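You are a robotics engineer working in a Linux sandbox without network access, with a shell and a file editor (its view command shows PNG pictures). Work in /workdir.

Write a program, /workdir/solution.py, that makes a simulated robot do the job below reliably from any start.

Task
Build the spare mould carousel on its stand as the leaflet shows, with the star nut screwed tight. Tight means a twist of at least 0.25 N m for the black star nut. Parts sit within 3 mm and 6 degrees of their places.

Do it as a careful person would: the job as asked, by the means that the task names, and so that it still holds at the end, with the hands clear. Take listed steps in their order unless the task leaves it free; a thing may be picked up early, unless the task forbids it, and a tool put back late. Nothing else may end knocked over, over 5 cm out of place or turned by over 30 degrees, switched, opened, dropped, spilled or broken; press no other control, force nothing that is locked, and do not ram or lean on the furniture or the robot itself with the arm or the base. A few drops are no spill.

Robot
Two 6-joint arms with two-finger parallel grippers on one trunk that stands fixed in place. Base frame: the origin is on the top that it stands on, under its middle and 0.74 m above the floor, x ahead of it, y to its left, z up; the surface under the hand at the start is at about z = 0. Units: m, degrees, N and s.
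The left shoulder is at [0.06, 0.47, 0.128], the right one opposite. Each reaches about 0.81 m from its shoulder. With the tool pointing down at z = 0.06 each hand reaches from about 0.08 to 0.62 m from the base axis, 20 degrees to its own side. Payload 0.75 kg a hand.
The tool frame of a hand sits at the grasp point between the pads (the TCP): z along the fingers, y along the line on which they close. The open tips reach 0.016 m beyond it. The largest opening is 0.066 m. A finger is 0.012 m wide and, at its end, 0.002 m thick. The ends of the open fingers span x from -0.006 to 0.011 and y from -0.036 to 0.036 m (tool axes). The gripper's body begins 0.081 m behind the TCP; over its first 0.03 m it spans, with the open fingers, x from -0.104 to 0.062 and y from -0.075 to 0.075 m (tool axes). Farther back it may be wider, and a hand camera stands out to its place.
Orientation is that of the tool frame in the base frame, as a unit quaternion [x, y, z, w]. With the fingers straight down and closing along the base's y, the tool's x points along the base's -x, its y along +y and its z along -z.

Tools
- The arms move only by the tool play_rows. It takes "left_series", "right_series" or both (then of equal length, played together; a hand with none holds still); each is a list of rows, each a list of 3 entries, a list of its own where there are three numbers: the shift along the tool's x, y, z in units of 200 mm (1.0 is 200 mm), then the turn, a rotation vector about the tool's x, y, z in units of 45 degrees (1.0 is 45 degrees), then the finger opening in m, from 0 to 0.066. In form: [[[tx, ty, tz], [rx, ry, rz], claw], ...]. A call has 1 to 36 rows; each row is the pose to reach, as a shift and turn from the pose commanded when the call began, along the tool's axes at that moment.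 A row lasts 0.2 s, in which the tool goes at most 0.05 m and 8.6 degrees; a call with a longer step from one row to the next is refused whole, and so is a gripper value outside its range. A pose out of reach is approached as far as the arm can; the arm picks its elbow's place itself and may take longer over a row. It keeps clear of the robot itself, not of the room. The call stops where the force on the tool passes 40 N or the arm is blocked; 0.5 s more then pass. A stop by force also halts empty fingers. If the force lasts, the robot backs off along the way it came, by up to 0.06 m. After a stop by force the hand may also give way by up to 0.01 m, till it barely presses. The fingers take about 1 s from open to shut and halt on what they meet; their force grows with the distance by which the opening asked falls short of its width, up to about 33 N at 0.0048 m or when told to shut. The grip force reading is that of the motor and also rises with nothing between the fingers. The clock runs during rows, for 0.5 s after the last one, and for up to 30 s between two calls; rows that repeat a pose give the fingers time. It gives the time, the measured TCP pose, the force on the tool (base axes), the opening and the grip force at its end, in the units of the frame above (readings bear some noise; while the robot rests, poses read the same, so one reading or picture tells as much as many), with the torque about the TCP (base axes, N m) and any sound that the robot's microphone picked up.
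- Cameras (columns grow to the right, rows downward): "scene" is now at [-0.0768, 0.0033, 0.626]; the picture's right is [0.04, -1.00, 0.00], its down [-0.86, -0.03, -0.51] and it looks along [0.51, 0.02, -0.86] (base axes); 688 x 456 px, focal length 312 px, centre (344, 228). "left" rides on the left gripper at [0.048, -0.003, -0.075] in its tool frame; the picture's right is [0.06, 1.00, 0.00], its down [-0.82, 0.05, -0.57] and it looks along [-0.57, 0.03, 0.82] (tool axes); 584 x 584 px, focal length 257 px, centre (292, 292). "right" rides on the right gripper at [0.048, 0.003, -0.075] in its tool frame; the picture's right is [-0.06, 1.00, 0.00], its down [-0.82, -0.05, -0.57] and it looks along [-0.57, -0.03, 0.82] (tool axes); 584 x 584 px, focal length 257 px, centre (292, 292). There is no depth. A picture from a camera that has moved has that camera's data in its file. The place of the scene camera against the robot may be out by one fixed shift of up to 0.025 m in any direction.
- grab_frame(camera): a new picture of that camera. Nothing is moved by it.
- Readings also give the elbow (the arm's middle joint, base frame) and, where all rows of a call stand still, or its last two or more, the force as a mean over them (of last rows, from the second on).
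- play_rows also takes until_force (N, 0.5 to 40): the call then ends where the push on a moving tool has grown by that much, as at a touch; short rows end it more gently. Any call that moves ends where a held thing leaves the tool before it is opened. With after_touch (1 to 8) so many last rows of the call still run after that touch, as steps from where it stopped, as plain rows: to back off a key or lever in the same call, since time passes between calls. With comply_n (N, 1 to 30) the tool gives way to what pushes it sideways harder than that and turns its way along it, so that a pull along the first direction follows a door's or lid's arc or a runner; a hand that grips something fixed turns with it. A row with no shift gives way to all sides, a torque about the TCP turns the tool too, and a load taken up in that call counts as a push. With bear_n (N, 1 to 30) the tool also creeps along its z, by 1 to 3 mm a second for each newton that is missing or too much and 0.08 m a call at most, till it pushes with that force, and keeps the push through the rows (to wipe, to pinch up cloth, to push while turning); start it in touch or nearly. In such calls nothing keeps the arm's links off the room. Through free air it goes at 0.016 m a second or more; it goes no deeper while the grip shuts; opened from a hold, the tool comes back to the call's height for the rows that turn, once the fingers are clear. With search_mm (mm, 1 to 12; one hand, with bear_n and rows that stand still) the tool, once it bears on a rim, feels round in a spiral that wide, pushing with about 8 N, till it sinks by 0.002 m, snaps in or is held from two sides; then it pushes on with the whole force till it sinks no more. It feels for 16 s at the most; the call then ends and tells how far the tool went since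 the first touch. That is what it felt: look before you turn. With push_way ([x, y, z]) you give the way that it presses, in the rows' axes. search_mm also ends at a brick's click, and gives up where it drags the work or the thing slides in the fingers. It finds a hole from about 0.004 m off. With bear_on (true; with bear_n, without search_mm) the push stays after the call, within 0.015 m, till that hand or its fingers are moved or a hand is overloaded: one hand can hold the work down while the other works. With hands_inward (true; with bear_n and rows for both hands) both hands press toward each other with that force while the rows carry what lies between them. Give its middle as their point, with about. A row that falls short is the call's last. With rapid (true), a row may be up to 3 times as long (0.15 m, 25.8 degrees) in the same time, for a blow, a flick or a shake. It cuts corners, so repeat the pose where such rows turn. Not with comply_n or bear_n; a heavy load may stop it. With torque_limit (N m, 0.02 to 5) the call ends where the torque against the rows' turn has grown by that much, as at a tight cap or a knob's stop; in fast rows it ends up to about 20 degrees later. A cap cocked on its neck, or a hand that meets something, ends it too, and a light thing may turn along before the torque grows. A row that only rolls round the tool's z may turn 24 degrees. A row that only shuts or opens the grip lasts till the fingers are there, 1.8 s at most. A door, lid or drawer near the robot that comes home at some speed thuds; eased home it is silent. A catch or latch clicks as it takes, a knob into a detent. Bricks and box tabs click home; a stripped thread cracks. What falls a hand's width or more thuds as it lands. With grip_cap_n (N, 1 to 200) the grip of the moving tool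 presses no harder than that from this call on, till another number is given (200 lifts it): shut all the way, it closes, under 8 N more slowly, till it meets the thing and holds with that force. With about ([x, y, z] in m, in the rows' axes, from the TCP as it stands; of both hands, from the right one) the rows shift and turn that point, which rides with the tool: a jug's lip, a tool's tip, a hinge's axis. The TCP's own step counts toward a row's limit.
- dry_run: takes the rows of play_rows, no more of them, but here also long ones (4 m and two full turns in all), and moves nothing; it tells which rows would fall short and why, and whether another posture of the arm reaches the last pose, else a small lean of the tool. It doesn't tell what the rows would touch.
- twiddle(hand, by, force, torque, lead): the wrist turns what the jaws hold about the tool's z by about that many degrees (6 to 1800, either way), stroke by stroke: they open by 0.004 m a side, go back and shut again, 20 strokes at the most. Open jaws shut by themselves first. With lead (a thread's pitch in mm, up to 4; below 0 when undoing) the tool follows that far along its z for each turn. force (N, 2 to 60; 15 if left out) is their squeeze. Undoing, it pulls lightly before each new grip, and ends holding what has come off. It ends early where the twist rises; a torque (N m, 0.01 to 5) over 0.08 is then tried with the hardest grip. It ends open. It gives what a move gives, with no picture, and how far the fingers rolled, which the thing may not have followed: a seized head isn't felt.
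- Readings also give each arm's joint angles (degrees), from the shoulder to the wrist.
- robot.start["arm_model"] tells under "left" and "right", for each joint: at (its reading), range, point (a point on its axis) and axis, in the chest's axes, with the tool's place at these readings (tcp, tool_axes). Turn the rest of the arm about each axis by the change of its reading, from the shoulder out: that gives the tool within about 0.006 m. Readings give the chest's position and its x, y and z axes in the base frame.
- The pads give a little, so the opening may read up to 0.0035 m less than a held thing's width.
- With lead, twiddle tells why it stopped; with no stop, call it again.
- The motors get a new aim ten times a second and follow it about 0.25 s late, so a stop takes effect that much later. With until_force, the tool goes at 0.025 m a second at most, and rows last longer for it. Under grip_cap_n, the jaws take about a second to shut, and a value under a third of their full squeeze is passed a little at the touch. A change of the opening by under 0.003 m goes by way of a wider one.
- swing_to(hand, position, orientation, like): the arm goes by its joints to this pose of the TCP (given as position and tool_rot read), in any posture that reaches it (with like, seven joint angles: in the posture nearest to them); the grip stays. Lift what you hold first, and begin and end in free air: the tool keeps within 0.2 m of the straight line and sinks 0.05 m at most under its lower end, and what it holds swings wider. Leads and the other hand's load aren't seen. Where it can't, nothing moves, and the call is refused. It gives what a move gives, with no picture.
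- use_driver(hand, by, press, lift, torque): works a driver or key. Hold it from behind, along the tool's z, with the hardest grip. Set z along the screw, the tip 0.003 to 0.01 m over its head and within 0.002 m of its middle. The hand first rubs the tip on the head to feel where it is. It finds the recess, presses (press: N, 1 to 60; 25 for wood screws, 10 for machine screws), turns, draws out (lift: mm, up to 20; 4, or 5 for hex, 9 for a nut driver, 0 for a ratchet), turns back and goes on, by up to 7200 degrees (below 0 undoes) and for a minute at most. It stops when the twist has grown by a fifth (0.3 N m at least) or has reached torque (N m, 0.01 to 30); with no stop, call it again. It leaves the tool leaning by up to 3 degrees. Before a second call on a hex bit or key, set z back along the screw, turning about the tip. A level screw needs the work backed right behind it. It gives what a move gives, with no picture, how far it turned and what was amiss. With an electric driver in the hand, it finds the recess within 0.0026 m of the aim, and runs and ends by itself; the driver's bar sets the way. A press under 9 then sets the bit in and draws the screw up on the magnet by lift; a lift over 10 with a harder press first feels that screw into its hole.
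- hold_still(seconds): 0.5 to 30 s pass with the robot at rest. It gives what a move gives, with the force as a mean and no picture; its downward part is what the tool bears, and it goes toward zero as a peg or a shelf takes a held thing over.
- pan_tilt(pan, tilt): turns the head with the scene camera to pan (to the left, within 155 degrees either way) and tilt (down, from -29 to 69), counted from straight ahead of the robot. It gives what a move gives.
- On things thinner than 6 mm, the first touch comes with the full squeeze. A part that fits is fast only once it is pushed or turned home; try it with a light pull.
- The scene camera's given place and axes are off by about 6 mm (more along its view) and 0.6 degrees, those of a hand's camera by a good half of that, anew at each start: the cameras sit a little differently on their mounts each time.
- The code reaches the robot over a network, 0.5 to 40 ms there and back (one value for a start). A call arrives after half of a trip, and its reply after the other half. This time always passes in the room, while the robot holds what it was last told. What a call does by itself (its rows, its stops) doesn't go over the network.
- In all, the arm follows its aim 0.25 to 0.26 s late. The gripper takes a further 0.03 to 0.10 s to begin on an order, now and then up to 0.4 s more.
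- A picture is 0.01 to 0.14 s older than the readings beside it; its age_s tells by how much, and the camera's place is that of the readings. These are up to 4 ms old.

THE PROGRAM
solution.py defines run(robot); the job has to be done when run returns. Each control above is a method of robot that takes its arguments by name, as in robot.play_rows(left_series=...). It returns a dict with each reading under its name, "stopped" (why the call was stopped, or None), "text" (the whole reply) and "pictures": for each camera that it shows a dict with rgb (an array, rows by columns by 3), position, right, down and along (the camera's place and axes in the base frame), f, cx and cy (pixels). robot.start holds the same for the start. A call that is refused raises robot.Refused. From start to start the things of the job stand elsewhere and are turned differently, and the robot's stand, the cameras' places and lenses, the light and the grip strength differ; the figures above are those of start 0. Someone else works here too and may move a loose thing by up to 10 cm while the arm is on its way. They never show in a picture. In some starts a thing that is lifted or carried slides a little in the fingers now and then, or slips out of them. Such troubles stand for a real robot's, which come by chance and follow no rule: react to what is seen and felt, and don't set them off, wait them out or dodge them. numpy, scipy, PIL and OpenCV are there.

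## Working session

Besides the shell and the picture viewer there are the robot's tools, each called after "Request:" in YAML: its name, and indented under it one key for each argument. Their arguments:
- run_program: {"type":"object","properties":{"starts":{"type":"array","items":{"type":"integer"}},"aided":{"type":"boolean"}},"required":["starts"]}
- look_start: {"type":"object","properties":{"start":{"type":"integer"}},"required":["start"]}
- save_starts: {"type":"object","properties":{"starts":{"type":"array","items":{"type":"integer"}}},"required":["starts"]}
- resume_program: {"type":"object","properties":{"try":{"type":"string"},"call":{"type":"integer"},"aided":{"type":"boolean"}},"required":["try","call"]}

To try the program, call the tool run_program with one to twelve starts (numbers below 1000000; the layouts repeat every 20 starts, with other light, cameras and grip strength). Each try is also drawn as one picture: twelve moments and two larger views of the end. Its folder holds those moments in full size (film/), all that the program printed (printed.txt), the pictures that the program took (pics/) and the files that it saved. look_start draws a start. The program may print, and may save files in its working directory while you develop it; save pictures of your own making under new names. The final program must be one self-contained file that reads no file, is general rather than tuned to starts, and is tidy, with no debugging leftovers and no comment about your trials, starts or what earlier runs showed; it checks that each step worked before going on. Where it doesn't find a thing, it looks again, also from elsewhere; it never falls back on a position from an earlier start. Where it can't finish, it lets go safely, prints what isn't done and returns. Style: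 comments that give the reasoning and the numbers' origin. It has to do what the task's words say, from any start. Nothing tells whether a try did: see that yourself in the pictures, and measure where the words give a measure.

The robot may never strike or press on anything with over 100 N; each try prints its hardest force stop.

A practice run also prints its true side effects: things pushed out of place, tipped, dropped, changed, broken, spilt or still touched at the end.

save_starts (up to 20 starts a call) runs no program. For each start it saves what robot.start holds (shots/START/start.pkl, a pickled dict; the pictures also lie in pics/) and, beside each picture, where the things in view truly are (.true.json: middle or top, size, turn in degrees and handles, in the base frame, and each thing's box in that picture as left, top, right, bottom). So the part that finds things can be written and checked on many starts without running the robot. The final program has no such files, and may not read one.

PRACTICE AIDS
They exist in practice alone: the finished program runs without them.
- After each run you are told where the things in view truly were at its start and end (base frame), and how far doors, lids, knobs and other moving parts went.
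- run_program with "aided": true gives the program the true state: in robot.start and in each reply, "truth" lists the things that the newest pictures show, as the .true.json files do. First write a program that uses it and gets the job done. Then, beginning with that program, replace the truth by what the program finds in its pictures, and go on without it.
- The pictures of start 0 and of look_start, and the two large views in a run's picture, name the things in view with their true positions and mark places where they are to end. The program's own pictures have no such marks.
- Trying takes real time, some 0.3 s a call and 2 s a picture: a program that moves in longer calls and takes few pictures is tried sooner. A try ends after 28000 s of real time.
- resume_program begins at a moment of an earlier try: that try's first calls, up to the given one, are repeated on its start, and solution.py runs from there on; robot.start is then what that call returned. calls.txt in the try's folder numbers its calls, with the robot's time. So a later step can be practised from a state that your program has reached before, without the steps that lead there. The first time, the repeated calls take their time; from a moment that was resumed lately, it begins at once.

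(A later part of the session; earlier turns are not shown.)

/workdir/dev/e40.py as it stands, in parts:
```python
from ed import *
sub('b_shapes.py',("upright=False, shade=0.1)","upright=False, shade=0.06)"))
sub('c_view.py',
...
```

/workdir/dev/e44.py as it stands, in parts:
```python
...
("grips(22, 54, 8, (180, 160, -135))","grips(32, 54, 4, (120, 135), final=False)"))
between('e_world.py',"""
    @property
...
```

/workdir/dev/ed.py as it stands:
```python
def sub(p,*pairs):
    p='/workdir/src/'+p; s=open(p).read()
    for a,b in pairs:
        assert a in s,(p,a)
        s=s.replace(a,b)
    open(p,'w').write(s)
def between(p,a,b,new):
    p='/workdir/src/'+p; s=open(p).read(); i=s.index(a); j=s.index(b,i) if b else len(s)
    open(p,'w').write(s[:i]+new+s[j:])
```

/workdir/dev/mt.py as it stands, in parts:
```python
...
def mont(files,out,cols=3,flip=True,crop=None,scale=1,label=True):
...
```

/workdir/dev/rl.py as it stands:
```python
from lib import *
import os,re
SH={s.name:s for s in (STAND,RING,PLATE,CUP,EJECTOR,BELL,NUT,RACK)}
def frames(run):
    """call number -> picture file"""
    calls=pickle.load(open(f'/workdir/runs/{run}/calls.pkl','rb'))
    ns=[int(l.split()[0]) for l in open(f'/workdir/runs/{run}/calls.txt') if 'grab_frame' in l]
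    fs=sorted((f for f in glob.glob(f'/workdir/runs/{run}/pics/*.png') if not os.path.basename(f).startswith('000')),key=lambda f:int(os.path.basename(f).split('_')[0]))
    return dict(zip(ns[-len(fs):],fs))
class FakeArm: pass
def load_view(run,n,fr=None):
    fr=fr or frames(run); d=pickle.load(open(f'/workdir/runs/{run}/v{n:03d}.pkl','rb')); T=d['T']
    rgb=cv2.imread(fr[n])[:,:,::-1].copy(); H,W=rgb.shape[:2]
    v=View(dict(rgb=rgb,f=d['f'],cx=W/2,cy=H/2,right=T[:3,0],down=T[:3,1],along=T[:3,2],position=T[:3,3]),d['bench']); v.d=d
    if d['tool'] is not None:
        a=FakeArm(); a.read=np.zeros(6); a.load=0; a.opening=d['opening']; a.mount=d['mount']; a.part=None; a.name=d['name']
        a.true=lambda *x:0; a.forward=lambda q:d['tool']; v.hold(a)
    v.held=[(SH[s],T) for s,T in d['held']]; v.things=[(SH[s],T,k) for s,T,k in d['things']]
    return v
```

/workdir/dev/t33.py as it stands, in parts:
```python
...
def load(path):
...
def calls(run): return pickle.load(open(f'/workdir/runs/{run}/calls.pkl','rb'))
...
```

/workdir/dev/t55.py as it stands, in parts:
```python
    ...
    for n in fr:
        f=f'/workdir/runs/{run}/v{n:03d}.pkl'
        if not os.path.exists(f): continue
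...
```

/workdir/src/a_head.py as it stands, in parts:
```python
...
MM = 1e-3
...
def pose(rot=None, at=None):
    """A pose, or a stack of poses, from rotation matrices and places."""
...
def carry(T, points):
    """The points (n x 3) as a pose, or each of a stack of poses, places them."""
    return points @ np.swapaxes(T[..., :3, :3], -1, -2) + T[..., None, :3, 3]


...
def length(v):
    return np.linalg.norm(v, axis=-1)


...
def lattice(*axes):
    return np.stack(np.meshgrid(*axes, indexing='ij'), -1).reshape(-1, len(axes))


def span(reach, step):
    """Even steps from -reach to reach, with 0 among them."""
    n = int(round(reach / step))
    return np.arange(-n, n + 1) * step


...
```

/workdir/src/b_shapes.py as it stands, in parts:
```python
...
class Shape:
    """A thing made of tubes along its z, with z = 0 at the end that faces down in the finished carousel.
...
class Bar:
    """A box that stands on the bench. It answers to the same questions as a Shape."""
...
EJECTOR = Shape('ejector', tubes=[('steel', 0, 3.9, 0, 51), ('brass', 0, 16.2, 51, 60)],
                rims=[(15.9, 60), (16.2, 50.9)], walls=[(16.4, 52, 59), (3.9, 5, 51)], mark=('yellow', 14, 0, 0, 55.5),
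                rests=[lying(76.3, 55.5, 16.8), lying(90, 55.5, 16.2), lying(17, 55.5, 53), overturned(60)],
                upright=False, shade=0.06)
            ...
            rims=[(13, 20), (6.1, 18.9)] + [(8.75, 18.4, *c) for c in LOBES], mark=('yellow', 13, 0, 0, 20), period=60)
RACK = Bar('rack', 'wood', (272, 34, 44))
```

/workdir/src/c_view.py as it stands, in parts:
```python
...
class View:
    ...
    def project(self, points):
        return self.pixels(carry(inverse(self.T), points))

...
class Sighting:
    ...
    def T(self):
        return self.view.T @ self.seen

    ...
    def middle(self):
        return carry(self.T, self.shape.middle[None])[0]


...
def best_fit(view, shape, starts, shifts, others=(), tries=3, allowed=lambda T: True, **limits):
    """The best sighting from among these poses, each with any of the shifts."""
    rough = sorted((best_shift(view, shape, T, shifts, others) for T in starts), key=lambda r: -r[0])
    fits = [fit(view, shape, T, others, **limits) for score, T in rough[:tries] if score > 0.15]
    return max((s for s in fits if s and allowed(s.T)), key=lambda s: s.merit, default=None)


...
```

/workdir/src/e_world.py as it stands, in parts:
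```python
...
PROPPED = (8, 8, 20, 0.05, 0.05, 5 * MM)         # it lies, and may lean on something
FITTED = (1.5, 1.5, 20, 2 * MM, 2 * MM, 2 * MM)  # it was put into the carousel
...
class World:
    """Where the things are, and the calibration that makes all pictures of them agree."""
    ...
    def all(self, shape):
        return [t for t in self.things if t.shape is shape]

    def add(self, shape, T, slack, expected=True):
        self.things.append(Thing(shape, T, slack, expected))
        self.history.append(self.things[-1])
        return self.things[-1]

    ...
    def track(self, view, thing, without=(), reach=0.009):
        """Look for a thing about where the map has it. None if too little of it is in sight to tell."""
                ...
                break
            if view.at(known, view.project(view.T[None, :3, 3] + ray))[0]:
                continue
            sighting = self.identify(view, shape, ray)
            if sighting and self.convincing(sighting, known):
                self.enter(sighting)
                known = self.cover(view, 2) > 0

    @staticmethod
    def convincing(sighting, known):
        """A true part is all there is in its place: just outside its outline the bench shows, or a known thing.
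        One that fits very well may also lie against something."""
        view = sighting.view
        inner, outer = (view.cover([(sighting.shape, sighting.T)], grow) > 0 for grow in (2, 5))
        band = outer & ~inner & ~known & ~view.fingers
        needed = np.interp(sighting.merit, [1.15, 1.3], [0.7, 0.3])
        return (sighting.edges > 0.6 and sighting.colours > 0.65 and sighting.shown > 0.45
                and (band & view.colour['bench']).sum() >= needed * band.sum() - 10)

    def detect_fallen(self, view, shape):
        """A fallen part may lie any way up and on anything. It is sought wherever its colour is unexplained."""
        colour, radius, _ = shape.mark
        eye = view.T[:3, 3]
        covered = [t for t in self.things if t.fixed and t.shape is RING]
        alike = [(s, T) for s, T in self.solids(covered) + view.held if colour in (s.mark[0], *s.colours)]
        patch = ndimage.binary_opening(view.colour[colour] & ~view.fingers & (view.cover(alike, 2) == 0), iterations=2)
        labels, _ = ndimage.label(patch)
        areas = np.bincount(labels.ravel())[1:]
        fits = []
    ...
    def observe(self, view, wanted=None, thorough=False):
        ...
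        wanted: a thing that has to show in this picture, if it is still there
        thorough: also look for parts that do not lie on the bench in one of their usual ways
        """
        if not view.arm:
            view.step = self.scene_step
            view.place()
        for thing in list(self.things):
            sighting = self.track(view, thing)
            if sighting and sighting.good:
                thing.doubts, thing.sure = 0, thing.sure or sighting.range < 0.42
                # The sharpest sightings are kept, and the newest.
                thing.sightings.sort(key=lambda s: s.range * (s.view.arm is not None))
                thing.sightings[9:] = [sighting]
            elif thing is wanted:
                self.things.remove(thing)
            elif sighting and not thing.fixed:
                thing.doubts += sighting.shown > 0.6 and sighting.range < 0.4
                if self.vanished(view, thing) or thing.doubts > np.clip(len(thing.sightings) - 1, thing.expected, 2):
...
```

View /workdir/view/a.png

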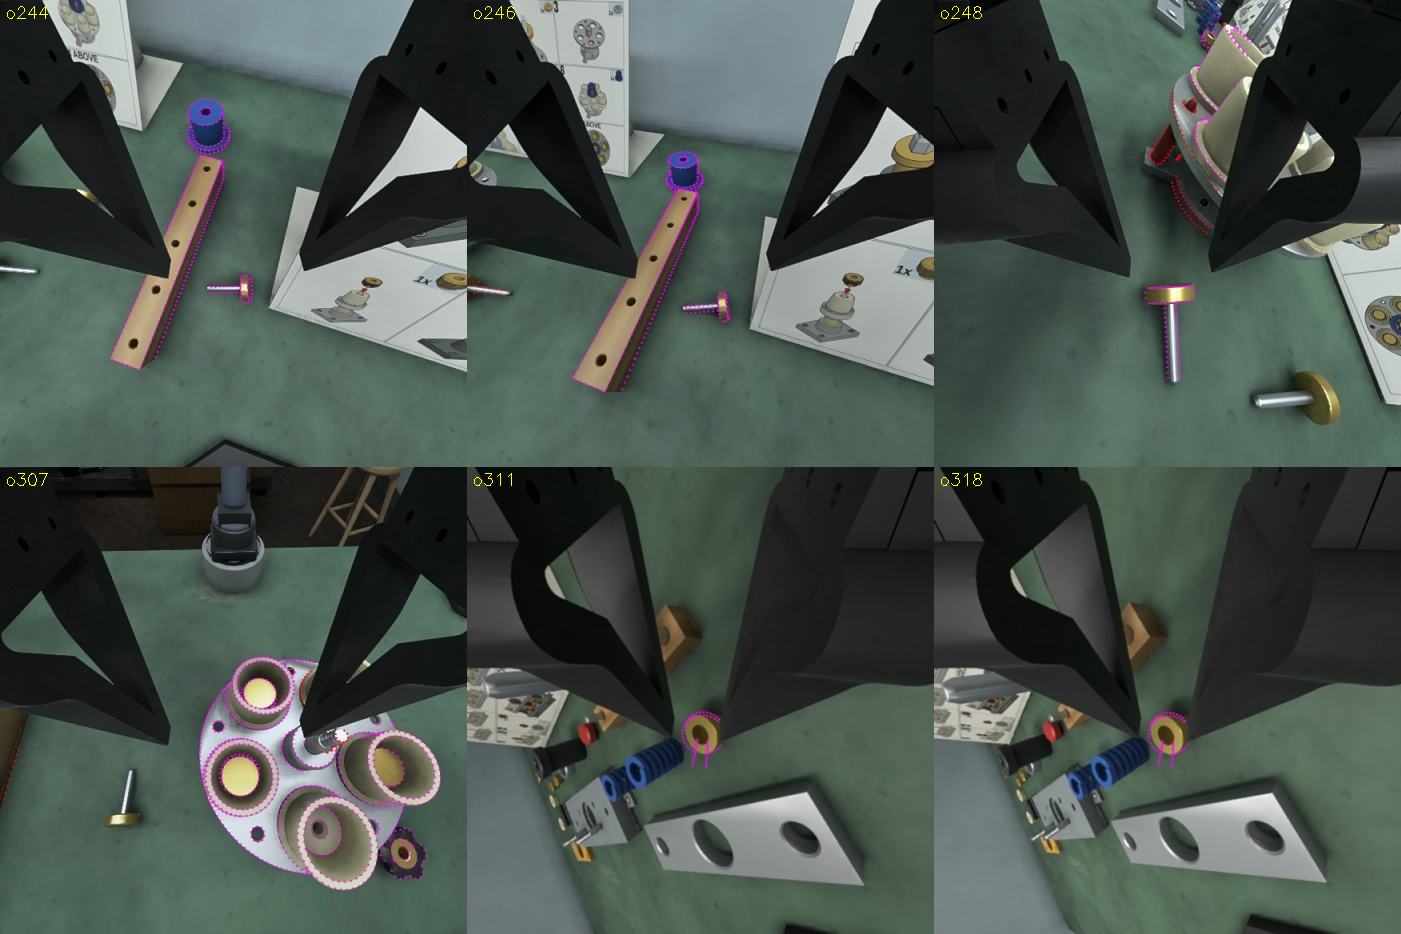

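```bash
cd /workdir/dev; cat > t56.py <<'E'
from t33 import *
np.set_printoptions(precision=3)
R='023_start141'; last=None
for f in sorted(glob.glob(f'/workdir/runs/{R}/v*.pkl')):
    d=pickle.load(open(f,'rb')); e=[(T[:3,3].round(2).tolist(),T[:3,2].round(1).tolist()) for k,T,s in d['things'] if k=='ejector' and T[1,3]>.3]
    if e!=last: print(f[-7:-4],d['name'],d['T'][:3,3],e)
    last=e
E
python3 t56.py; grep 'PLAN\|TROUBLE\|SEARCH\|STRUCK' ../runs/023_start141/log.txt | head -12 | cut -c1-120
# the look-alike in all recent runs
python3 - <<'E'
import pickle,glob,numpy as np
for R in sorted(glob.glob('/workdir/runs/02[1-3]_*')):
    n=[]
    for f in sorted(glob.glob(R+'/v*.pkl')):
        d=pickle.load(open(f,'rb'))
        k=[k for k,T,s in d['things'] if T[1,3]>.36 and .26<T[0,3]<.37 and k!='thrust ring']
        if k: n.append((f[-7:-4],k[0][:4]))
    if n: print(R[-12:],len(n),n[0],n[-1])
E
```

```text
006 scene [-0.077 -0.002  0.628] []
012 left [0.266 0.325 0.292] [([0.33, 0.52, 0.0], [0.2, -0.9, 0.3])]
024 right [ 0.165 -0.217  0.296] [([0.34, 0.53, 0.0], [0.1, -1.0, 0.2])]
230 left [0.313 0.422 0.132] [([0.32, 0.45, 0.06], [0.4, 0.4, -0.8])]
311 left [0.339 0.359 0.141] [([0.32, 0.45, 0.06], [0.3, 0.5, -0.8])]
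318 left [0.345 0.357 0.138] [([0.33, 0.45, 0.06], [0.3, 0.5, -0.8])]
321 left [0.286 0.469 0.165] [([0.33, 0.45, 0.07], [0.3, 0.4, -0.9])]
327 left [0.283 0.48  0.163] [([0.32, 0.46, 0.07], [0.3, 0.3, -0.9])]
330 left [0.347 0.378 0.132] [([0.33, 0.46, 0.07], [0.3, 0.3, -0.9])]
336 left [0.348 0.382 0.13 ] [([0.34, 0.45, 0.06], [0.1, 0.5, -0.9])]
338 left [0.342 0.467 0.258] [([0.34, 0.46, 0.06], [0.1, 0.4, -0.9])]
340 left [0.4   0.388 0.145] []
 27 PLAN ejector [ 0.39 -0.03  0.01] right tilt 65 cost 4.141 [ 0.33 -0.14  0.  ]
 42 PLAN ejector [ 0.32 -0.02  0.02] right tilt 65 cost 4.695 [ 0.06 -0.24  0.  ]
 55 PLAN thrust ring [0.59 0.39 0.01] left tilt 12 cost 3.343 final
 80 PLAN index plate [0.19 0.21 0.02] left tilt 0 cost 0.2449 final
104 PLAN cup mould [ 0.15 -0.14  0.02] left tilt 30 cost 0.4672 final
118 PLAN cup mould [ 0.47 -0.16  0.02] right tilt 15 cost 0.4996 final
136 PLAN cup mould [ 0.28 -0.21  0.02] right tilt 15 cost 0.2866 final
154 PLAN cup mould [0.11 0.02 0.02] left tilt 30 cost 0.9821 final
173 PLAN cup mould [ 0.5  -0.38  0.02] right tilt 30 cost 4.57 final
190 PLAN ejector [ 0.17 -0.29  0.01] right tilt 35 cost 2.548 final
206 PLAN ejector [ 0.08 -0.22  0.01] right tilt 45 cost 2.553 final
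227 PLAN ejector [0.34 0.5  0.01] left tilt 35 cost 3.867 final
/021_start85 42 ('012', 'ejec') ('134', 'ejec')
023_start141 66 ('012', 'ejec') ('338', 'ejec')
023_start147 83 ('012', 'ejec') ('527', 'ejec')
023_start148 6 ('012', 'ejec') ('025', 'ejec')
023_start150 7 ('012', 'ejec') ('028', 'ejec')
023_start151 66 ('012', 'ejec') ('372', 'ejec')
```

```bash
cd /workdir/dev; cat > t57.py <<'E'
from t33 import *
R='023_start141'; fr=frames(R)
print([t for t in calls(R)[11][2]['truth'] if 'bush' in t['name']])
ims=[]
for n in(12,230,311,321,330,338):
    v=load_view(R,n,fr); u=v.project(np.array([[.341,.472,.013]]))[0]; r=int(.03*v.f/length(v.T[:3,3]-[.34,.47,0]))
    ims.append(cv2.resize(cv2.getRectSubPix(np.ascontiguousarray(v.rgb[:,:,::-1]),(2*r,2*r),tuple(map(float,u))),(220,220),interpolation=cv2.INTER_CUBIC)[::-1,::-1])
mont(ims,'/workdir/view/a.png',6)
E
python3 t57.py
```

```text
[{'name': 'brass guide bush', 'centre': [0.337, 0.47, 0.013], 'size': [0.032, 0.032, 0.025], 'yaw': -90.0, 'tilt': 0, 'foot_top_z': [0.0, 0.025]}]
```

View /workdir/view/a.png

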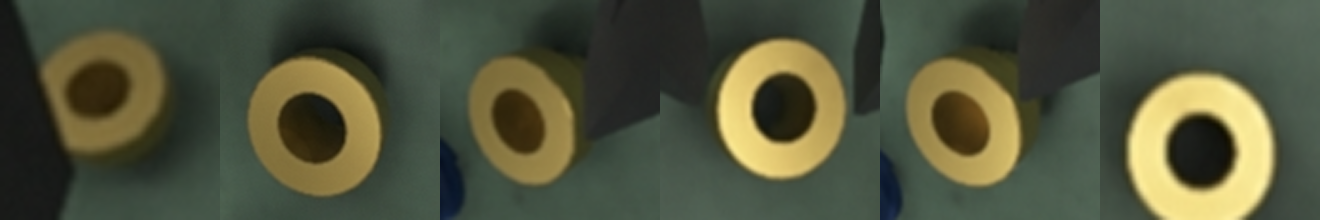

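```bash
cd /workdir/dev; python3 - <<'E'
from ed import *
sub('b_shapes.py',("RACK = Bar(","""# Another kit on the bench has a bush whose flange is as wide as an ejector's head. Its bore tells them apart.
BUSH = Shape('guide bush', tubes=[('brass', 8, 16, 17, 25), ('', 8, 12, 0, 17)], rims=[(16, 25), (8, 25)],
             mark=('yellow', 16, 0, 0, 25), shade=0.5)
RACK = Bar("""))
E
cat > t58.py <<'E'
from t33 import *
import time
np.set_printoptions(precision=2)
def bush(w,v,spot):
    ray=spot-v.T[:3,3]; at=v.T[:3,3]+ray*(.025-v.T[2,3])/ray[2]
    s=best_fit(v,BUSH,[pose(at=at*[1,1,0])],lattice(span(.012,.0015),span(.012,.0015),[0]),v.held,slack=(3,3,3,.02,.02,.004))
    return s
res={'bush':[],'ej':[]}
for run in sys.argv[1:]:
    fr=frames(run)
    for n in fr:
        f=f'/workdir/runs/{run}/v{n:03d}.pkl'
        if not os.path.exists(f): continue
        d=pickle.load(open(f,'rb')); es=[T for s,T,k in d['things'] if s=='ejector' and k]
        if not es: continue
        v=load_view(run,n,fr); w=World([])
        for s,T,k in v.things: w.add(s,T,PROPPED if s is EJECTOR and T[2,2]<.99 else FITTED)
        for t in w.all(EJECTOR):
            if not any(np.allclose(t.T,T) for T in es): continue
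            e=w.track(v,t)
            if not e or not e.good: continue
            b=bush(w,v,carry(e.T,EJECTOR.mark[2][None])[0])
            res['bush' if t.middle[1]>.38 else 'ej'].append((run[-3:],n,round(e.range,2),round(e.edges,2),round(e.colours,2),b and round(b.edges,2),b and round(b.colours,2),b and round(b.shown,2),round((b.edges if b else 0)-e.edges,2)))
print('bush'); [print(r) for r in res['bush']]
print('ej',len(res['ej'])); [print(r) for r in sorted(res['ej'],key=lambda r:-(r[5] or 0))[:12]]
E
python3 t58.py 023_start141 023_start147 021_start85 > t58.out & python3 t58.py 023_start151 023_start148 023_start150; wait; cat t58.out
```

```text
bush
('151', 12, np.float64(0.34), np.float64(0.47), 1.0, np.float64(1.0), 1.0, 0.59, np.float64(0.53))
('151', 25, np.float64(0.78), np.float64(0.75), 0.36, np.float64(0.63), 0.88, 1.0, np.float64(-0.12))
('151', 28, np.float64(0.31), np.float64(0.55), 0.5, np.float64(1.0), 1.0, 1.0, np.float64(0.45))
('151', 203, np.float64(0.54), np.float64(0.71), 0.67, None, None, None, np.float64(-0.71))
('151', 212, np.float64(0.55), np.float64(0.6), 0.5, np.float64(0.67), 0.52, 1.0, np.float64(0.07))
('151', 217, np.float64(0.54), np.float64(0.79), 0.64, None, None, None, np.float64(-0.79))
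('151', 235, np.float64(0.54), np.float64(0.69), 0.67, np.float64(0.76), 0.86, 1.0, np.float64(0.07))
('151', 242, np.float64(0.55), np.float64(0.59), 0.71, np.float64(0.67), 0.86, 1.0, np.float64(0.08))
('151', 251, np.float64(0.54), np.float64(0.5), 0.65, np.float64(0.67), 0.84, 1.0, np.float64(0.17))
('151', 262, np.float64(0.55), np.float64(0.65), 0.62, np.float64(0.62), 0.76, 1.0, np.float64(-0.03))
('151', 271, np.float64(0.56), np.float64(0.7), 0.64, np.float64(0.55), 0.8, 1.0, np.float64(-0.15))
('151', 282, np.float64(0.56), np.float64(0.71), 0.67, np.float64(0.5), 0.72, 1.0, np.float64(-0.21))
('151', 289, np.float64(0.11), np.float64(0.91), 0.44, np.float64(1.0), 1.0, 1.0, np.float64(0.09))
('151', 291, np.float64(0.22), np.float64(0.87), 0.35, np.float64(1.0), 1.0, 1.0, np.float64(0.13))
('151', 322, np.float64(0.57), np.float64(0.58), 0.62, np.float64(0.6), 0.64, 1.0, np.float64(0.02))
('151', 329, np.float64(0.57), np.float64(0.54), 0.58, np.float64(0.68), 0.6, 1.0, np.float64(0.14))
('151', 351, np.float64(0.53), np.float64(0.53), 0.67, None, None, None, np.float64(-0.53))
('151', 354, np.float64(0.14), np.float64(0.78), 0.47, np.float64(1.0), 1.0, 1.0, np.float64(0.22))
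('151', 366, np.float64(0.14), np.float64(0.78), 0.47, np.float64(1.0), 1.0, 0.95, np.float64(0.22))
('151', 369, np.float64(0.15), np.float64(0.93), 0.44, np.float64(1.0), 1.0, 0.97, np.float64(0.07))
('151', 372, np.float64(0.21), np.float64(1.0), 0.36, np.float64(1.0), 1.0, 1.0, np.float64(0.0))
('148', 12, np.float64(0.34), np.float64(0.62), 1.0, np.float64(1.0), 1.0, 0.51, np.float64(0.38))
('148', 25, np.float64(0.78), np.float64(0.71), 0.45, np.float64(0.58), 0.8, 1.0, np.float64(-0.14))
('150', 12, np.float64(0.34), np.float64(0.58), 1.0, np.float64(1.0), 1.0, 0.59, np.float64(0.42))
('150', 25, np.float64(0.79), np.float64(0.75), 0.36, np.float64(0.55), 0.76, 1.0, np.float64(-0.2))
ej 258
('148', 6, np.float64(0.7), np.float64(0.94), 0.9, np.float64(0.74), 0.76, 1.0, np.float64(-0.2))
('148', 96, np.float64(0.39), np.float64(0.92), 1.0, np.float64(0.7), 0.74, 0.79, np.float64(-0.23))
('150', 18, np.float64(0.33), np.float64(0.95), 0.93, np.float64(0.69), 0.8, 1.0, np.float64(-0.26))
('151', 123, np.float64(0.44), np.float64(0.79), 0.91, np.float64(0.68), 0.33, 1.0, np.float64(-0.11))
('148', 6, np.float64(0.64), np.float64(0.83), 0.93, np.float64(0.67), 0.58, 1.0, np.float64(-0.17))
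('148', 110, np.float64(0.65), np.float64(0.73), 0.78, np.float64(0.67), 0.4, 1.06, np.float64(-0.07))
('150', 84, np.float64(0.54), np.float64(1.0), 0.8, np.float64(0.67), 0.64, 1.0, np.float64(-0.33))
('150', 112, np.float64(0.58), np.float64(1.0), 0.83, np.float64(0.67), 0.16, 1.0, np.float64(-0.33))
('150', 140, np.float64(0.48), np.float64(0.95), 1.0, np.float64(0.67), 0.52, 1.0, np.float64(-0.29))
('151', 6, np.float64(0.83), np.float64(0.8), 0.81, np.float64(0.65), 0.32, 1.0, np.float64(-0.15))
('150', 69, np.float64(0.32), np.float64(1.0), 0.98, np.float64(0.65), 0.62, 0.4, np.float64(-0.35))
('151', 294, np.float64(0.17), np.float64(0.92), 0.94, np.float64(0.64), 0.78, 0.7, np.float64(-0.29))
bush
('141', 12, np.float64(0.34), np.float64(0.68), 1.0, np.float64(1.0), 1.0, 0.69, np.float64(0.32))
('141', 24, np.float64(0.79), np.float64(0.69), 0.36, np.float64(0.53), 0.68, 1.0, np.float64(-0.16))
('141', 27, np.float64(0.3), np.float64(0.61), 0.5, np.float64(1.0), 1.0, 1.0, np.float64(0.39))
('141', 183, np.float64(0.55), np.float64(0.71), 0.56, np.float64(0.71), 0.8, 1.0, np.float64(0.01))
('141', 190, np.float64(0.56), np.float64(0.74), 0.67, np.float64(0.48), 0.88, 1.0, np.float64(-0.26))
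('141', 206, np.float64(0.54), np.float64(0.75), 0.74, np.float64(0.68), 0.72, 1.0, np.float64(-0.07))
('141', 216, np.float64(0.5), np.float64(0.54), 0.78, np.float64(1.0), 0.69, 1.0, np.float64(0.46))
('141', 227, np.float64(0.5), np.float64(0.58), 0.7, np.float64(0.65), 0.77, 1.0, np.float64(0.08))
('141', 230, np.float64(0.1), np.float64(0.93), 0.42, np.float64(1.0), 1.0, 1.0, np.float64(0.07))
('141', 232, np.float64(0.22), np.float64(0.85), 0.35, np.float64(1.0), 1.0, 1.0, np.float64(0.15))
('141', 311, np.float64(0.15), np.float64(0.8), 0.47, np.float64(1.0), 1.0, 1.0, np.float64(0.2))
('141', 318, np.float64(0.14), np.float64(0.69), 0.47, np.float64(1.0), 0.96, 1.0, np.float64(0.31))
('141', 321, np.float64(0.14), np.float64(0.91), 0.36, np.float64(1.0), 1.0, 1.0, np.float64(0.09))
('141', 327, np.float64(0.14), np.float64(0.92), 0.42, np.float64(1.0), 1.0, 1.0, np.float64(0.08))
('141', 330, np.float64(0.13), np.float64(0.82), 0.4, np.float64(1.0), 0.96, 0.99, np.float64(0.18))
('141', 336, np.float64(0.13), np.float64(0.66), 0.41, np.float64(1.0), 0.96, 0.89, np.float64(0.34))
('141', 338, np.float64(0.21), np.float64(1.0), 0.38, np.float64(1.0), 1.0, 1.0, np.float64(0.0))
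('147', 12, np.float64(0.34), np.float64(0.88), 1.0, np.float64(1.0), 1.0, 0.56, np.float64(0.12))
('147', 25, np.float64(0.78), np.float64(0.74), 0.36, np.float64(0.58), 0.84, 1.0, np.float64(-0.16))
('147', 29, np.float64(0.22), np.float64(1.0), 0.37, np.float64(1.0), 1.0, 1.0, np.float64(0.0))
('147', 49, np.float64(0.27), np.float64(0.58), 0.47, np.float64(1.0), 1.0, 1.0, np.float64(0.42))
('147', 151, np.float64(0.8), np.float64(0.71), 0.51, np.float64(0.83), 0.77, 1.0, np.float64(0.12))
('147', 158, np.float64(0.53), np.float64(0.84), 0.47, np.float64(1.0), 0.65, 1.0, np.float64(0.16))
('147', 167, np.float64(0.54), np.float64(0.85), 0.43, np.float64(1.0), 0.73, 1.0, np.float64(0.15))
('147', 258, np.float64(0.49), np.float64(0.74), 0.7, np.float64(0.81), 0.72, 1.0, np.float64(0.07))
('147', 263, np.float64(0.49), np.float64(0.71), 0.67, np.float64(0.9), 0.72, 1.0, np.float64(0.19))
('147', 288, np.float64(0.54), np.float64(0.78), 0.66, None, None, None, np.float64(-0.78))
('147', 299, np.float64(0.54), np.float64(0.78), 0.53, np.float64(0.55), 0.76, 1.0, np.float64(-0.23))
('147', 314, np.float64(0.47), np.float64(0.87), 0.56, np.float64(0.95), 0.64, 0.95, np.float64(0.09))
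('147', 321, np.float64(0.47), np.float64(0.92), 0.76, np.float64(0.95), 0.67, 0.83, np.float64(0.03))
('147', 328, np.float64(0.47), np.float64(0.88), 0.74, np.float64(0.95), 0.64, 0.83, np.float64(0.07))
('147', 337, np.float64(0.47), np.float64(0.82), 0.64, np.float64(1.0), 0.6, 1.0, np.float64(0.18))
('147', 346, np.float64(0.47), np.float64(0.87), 0.68, np.float64(1.0), 0.64, 1.0, np.float64(0.13))
('147', 454, np.float64(0.51), np.float64(0.68), 0.4, None, None, None, np.float64(-0.68))
('147', 462, np.float64(0.54), np.float64(0.67), 0.42, None, None, None, np.float64(-0.67))
('147', 475, np.float64(0.51), np.float64(0.68), 0.47, np.float64(1.0), 0.68, 1.0, np.float64(0.32))
('t85', 12, np.float64(0.33), np.float64(0.83), 1.0, np.float64(1.0), 1.0, 0.54, np.float64(0.17))
('t85', 25, np.float64(0.78), np.float64(0.75), 0.36, np.float64(0.58), 0.84, 1.0, np.float64(-0.17))
('t85', 48, np.float64(0.89), np.float64(0.68), 0.45, np.float64(1.0), 0.96, 1.0, np.float64(0.32))
('t85', 123, np.float64(0.88), np.float64(0.62), 0.45, np.float64(1.0), 0.96, 1.0, np.float64(0.38))
('t85', 128, np.float64(0.9), np.float64(0.81), 0.61, np.float64(0.69), 0.69, 1.0, np.float64(-0.12))
ej 373
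('t85', 131, np.float64(0.88), np.float64(0.79), 0.78, np.float64(0.75), 0.4, 1.0, np.float64(-0.04))
('t85', 360, np.float64(0.57), np.float64(0.87), 0.79, np.float64(0.74), 0.08, 0.95, np.float64(-0.13))
('t85', 137, np.float64(0.62), np.float64(1.0), 0.92, np.float64(0.71), 0.12, 1.0, np.float64(-0.29))
('147', 8, np.float64(0.34), np.float64(0.7), 0.92, np.float64(0.7), 0.65, 0.83, np.float64(0.0))
('147', 132, np.float64(0.22), np.float64(0.59), 0.7, np.float64(0.69), 0.43, 0.26, np.float64(0.1))
('141', 6, np.float64(0.73), np.float64(0.88), 0.93, np.float64(0.67), 0.81, 1.0, np.float64(-0.21))
('147', 186, np.float64(0.25), np.float64(0.95), 1.0, np.float64(0.67), 0.75, 0.29, np.float64(-0.28))
('141', 6, np.float64(0.71), np.float64(0.83), 0.89, np.float64(0.62), 0.54, 1.0, np.float64(-0.21))
('t85', 46, np.float64(0.3), np.float64(1.0), 1.0, np.float64(0.62), 0.64, 0.87, np.float64(-0.38))
('147', 6, np.float64(0.75), np.float64(0.94), 0.87, np.float64(0.61), 0.84, 1.0, np.float64(-0.33))
('t85', 48, np.float64(0.67), np.float64(0.97), 0.93, np.float64(0.61), 0.6, 1.0, np.float64(-0.36))
('t85', 76, np.float64(0.46), np.float64(0.91), 0.82, np.float64(0.61), 0.76, 1.0, np.float64(-0.31))
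```

```bash
cd /workdir/dev; python3 - <<'E'
from ed import *
sub('e_world.py',('''    @staticmethod
    def convincing(sighting, known):''','''    @staticmethod
    def mimicked(sighting):
        """Whether what looks like an ejector is the other kit's bush. Its model fits no true one better than 0.75."""
        if sighting.shape is not EJECTOR:
            return False
        view, eye = sighting.view, sighting.view.T[:3, 3]
        ray = carry(sighting.T, EJECTOR.mark[2][None])[0] - eye
        foot = pose(at=(eye + ray * (BUSH.height - eye[2]) / ray[2]) * [1, 1, 0])
        aside = span(0.012, 1.5 * MM)
        bush = best_fit(view, BUSH, [foot], lattice(aside, aside, [0]), view.held, slack=(3, 3, 3, 0.02, 0.02, 4 * MM))
        return bush is not None and bush.edges > 0.88 and bush.colours > 0.8 and bush.shown > 0.4

    def convincing(self, sighting, known):'''),
('''>= needed * band.sum() - 10)''','''>= needed * band.sum() - 10 and not self.mimicked(sighting))'''),
('''            if sighting and sighting.good:
                thing.doubts, thing.sure''','''            if sighting and not (thing.sure or thing.expected) and self.mimicked(sighting):
                self.things.remove(thing)
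            elif sighting and sighting.good:
                thing.doubts, thing.sure'''))
E
cd ..; n=$(grep 'does not go in' runs/023_start147/log.txt | awk '{print $1}'); awk -v n=$n '$1>=n-62 && $1<=n+25' runs/023_start147/log.txt | grep -v ' look ' | cut -c1-150; grep -h 'sinks' runs/02[23]_*/log.txt | wc -l
```

```text
194 grip 0.0549
196    MISS right 6.402 load 0.06
197 held (0.97, 0.96, array([ 0.57, -1.65, -0.27,  0.4 ,  0.55, -5.57]))
199 held (0.98, 0.96, array([ 0.01,  0.05, -0.  ,  0.  , -0.02, -0.1 ]))
200    MISS right 7.376 load 0.06
205 sinks -1 [0.99 1.9  7.73]
207 held (0.97, 0.97, array([-1.02,  3.03,  0.13, -2.88, -0.94, -5.4 ]))
212 sinks -1 [1.34 1.78 5.79]
214 held (0.97, 0.96, array([-0.08,  0.4 , -0.01, -0.26, -0.06, -0.01]))
219 sinks -1 [2.3  3.97 7.19]
221 held (0.97, 0.96, array([ 0.02, -0.  , -0.  ,  0.03,  0.01, -0.04]))
228 sinks -1 [1.1  2.26 6.34]
229    MISS right 7.247 load 0.06
231 held (0.97, 0.97, array([-0.35,  1.02,  0.02, -0.79, -0.29,  0.08]))
236    MISS right 5.086 load 0.06
238 sinks -1 [0.27 0.48 4.1 ]
240 held (0.97, 0.96, array([-0.19,  0.65,  0.  , -0.48, -0.14,  0.03]))
247 sinks -1 [-0.07 -0.96  3.9 ]
248    MISS right 5.206 load 0.06
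250 held (0.98, 0.96, array([ 0.01, -0.  , -0.01,  0.02,  0.02, -0.02]))
255 sinks -1 [1.64 1.43 5.43]
256 TROUBLE the cup mould does not go in
258 held (0.98, 0.93, array([-0.28,  1.05, -0.  , -0.82, -0.22,  0.06]))
260 sinks -0.5 [-0.27 -1.01  0.41]
263 placed True [-0.02 -0.05  3.19 -1.07 -0.09 -0.06]
263 PLAN cup mould [0.14 0.12 0.02] left tilt 15 cost 0.6305 final
264    MISS right 6.349 load 0
266 pick cup mould moved [0.43 0.12 0.1 ] room 2.037
268 at [ 0.14 -0.28 -1.29]
269 grip 0.0545
272 held (0.98, 0.96, array([ 0.03, -0.1 , -0.01, -0.03, -0.1 ,  0.14]))
275 sinks -1 [ 0.52 -0.39 -0.3 ]
278 placed True [-0.   -0.04  0.69  0.02 -0.58  0.14]
278 PLAN ejector [ 0.28 -0.22  0.01] right tilt 55 cost 3.226 final
281 pick ejector moved [-0.03 -0.1   0.22] room 1.383
573
```

```bash
cd /workdir/dev; cat > t59.py <<'E'
from t33 import *
np.set_printoptions(precision=1,suppress=True)
R=sys.argv[1]; a,b=int(sys.argv[2]),int(sys.argv[3]); side=sys.argv[4]
for i,(n,k,r) in enumerate(calls(R),1):
    if a<=i<=b and n=='play_rows':
        tcp=np.array(r[side+'_position']); c=min((t for t in r['truth'] if sys.argv[5] in t['name']),key=lambda t:length(np.array(t['centre'])-tcp))
        print(i,len(k[side+'_series']),'tcp',tcp*1e3,'true',np.array(c['centre'])*1e3,'tilt',c['tilt'],'F',r[side+'_wrist_force'],'q',np.delete(r[side+'_joint angles'],2))
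E
python3 t59.py 023_start147 199 226 right cup
```

```text
200 5 tcp [343.  107.4 123. ] true [342. 112.  90.] tilt 0 F [-4.5, -8.3, -5.7] q [62.4 43.6 47.4  5.4 61.3 -3.5]
201 5 tcp [341.8 109.9 128.3] true [341. 115.  95.] tilt 1 F [3.2, 7.4, -0.4] q [62.6 43.6 46.7  5.5 61.5 -3.7]
202 5 tcp [342.3 108.8 121.8] true [341. 114.  89.] tilt 1 F [3.5, 5.7, 1.2] q [62.5 43.3 48.5  5.6 59.9 -3.6]
203 5 tcp [342.  108.6 121.5] true [341. 114.  89.] tilt 1 F [2.6, 6.9, 1.7] q [62.6 42.9 49.1  5.2 59.3 -3.5]
204 5 tcp [342.4 108.3 121.3] true [341. 114.  88.] tilt 1 F [8.5, 13.6, 6.6] q [62.6 42.9 49.3  5.3 59.1 -3.2]
205 6 tcp [342.9 109.1 117.9] true [341. 113.  85.] tilt 3 F [-4.9, -9.2, -1.7] q [62.5 42.8 50.4  5.4 57.7 -3.5]
206 6 tcp [341.9 107.9 132. ] true [340. 112.  99.] tilt 3 F [0.6, 0.4, -0.9] q [62.5 42.9 47.1  5.3 61.6 -3.3]
208 5 tcp [343.2 106.4 121.4] true [341. 112.  89.] tilt 1 F [-0.5, -1.9, -3.5] q [62.4 40.6 54.3  5.8 54.2 -3.5]
209 5 tcp [344.1 107.4 124. ] true [342. 113.  91.] tilt 0 F [2.9, 6.9, -3.5] q [62.4 40.5 54.   5.4 54.1 -3.4]
210 5 tcp [343.9 106.9 124.1] true [342. 113.  91.] tilt 0 F [1.0, 1.7, -3.7] q [62.4 40.3 54.4  5.5 53.9 -3.3]
211 5 tcp [343.3 107.5 126.9] true [341. 113.  94.] tilt 0 F [-0.7, -2.8, -2.0] q [62.5 40.3 54.   5.6 54.2 -3.5]
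212 6 tcp [344.2 108.2 121.7] true [342. 114.  89.] tilt 0 F [4.3, 7.5, 4.9] q [62.4 40.3 55.1  5.8 52.5 -3.8]
213 6 tcp [342.1 107.8 135.6] true [340. 114. 103.] tilt 1 F [-1.6, -1.8, -3.6] q [62.6 40.1 52.6  5.6 55.9 -3.5]
215 5 tcp [346.2 106.4 127.6] true [344. 112.  95.] tilt 0 F [-2.0, -5.9, -2.2] q [62.2 40.1 54.2  5.6 53.9 -3.6]
216 5 tcp [344.7 107.2 126.3] true [342. 113.  94.] tilt 0 F [-2.2, -4.0, -1.8] q [62.4 40.1 54.4  5.4 53.7 -3.4]
217 5 tcp [344.3 109.4 128.1] true [342. 115.  95.] tilt 0 F [5.1, 8.7, 2.1] q [62.4 40.3 54.   5.8 53.6 -3.6]
218 5 tcp [343.7 107.6 126.3] true [342. 113.  94.] tilt 0 F [-5.3, -9.8, -4.4] q [62.4 40.3 54.1  5.7 54.  -3.9]
219 6 tcp [345.4 110.2 122.9] true [343. 117.  90.] tilt 1 F [0.6, 0.6, 0.6] q [62.4 40.5 54.8  5.8 52.1 -3.7]
220 6 tcp [342.8 109.1 134. ] true [341. 115. 101.] tilt 0 F [7.6, 14.4, 1.8] q [62.6 40.1 53.1  5.6 54.9 -3.4]
222 5 tcp [343.2 108.8 128. ] true [341. 115.  95.] tilt 0 F [4.3, 9.8, 1.0] q [62.6 40.1 54.2  5.4 53.7 -3.4]
223 5 tcp [341.2 107.9 126.7] true [339. 114.  94.] tilt 1 F [-4.9, -7.4, -5.0] q [62.7 40.1 54.3  5.3 54.  -3.1]
224 5 tcp [343.5 106.7 125.1] true [341. 113.  92.] tilt 0 F [0.6, -1.1, -4.1] q [62.4 40.1 54.7  5.7 53.6 -3.6]
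225 5 tcp [341.9 108.7 128.6] true [340. 115.  96.] tilt 0 F [-1.5, -1.8, -2.8] q [62.6 40.1 54.1  5.6 54.  -3.4]
226 5 tcp [343.8 107.7 128.5] true [342. 114.  96.] tilt 0 F [-5.7, -12.2, -4.7] q [62.5 40.1 54.1  5.4 53.9 -3.3]
```

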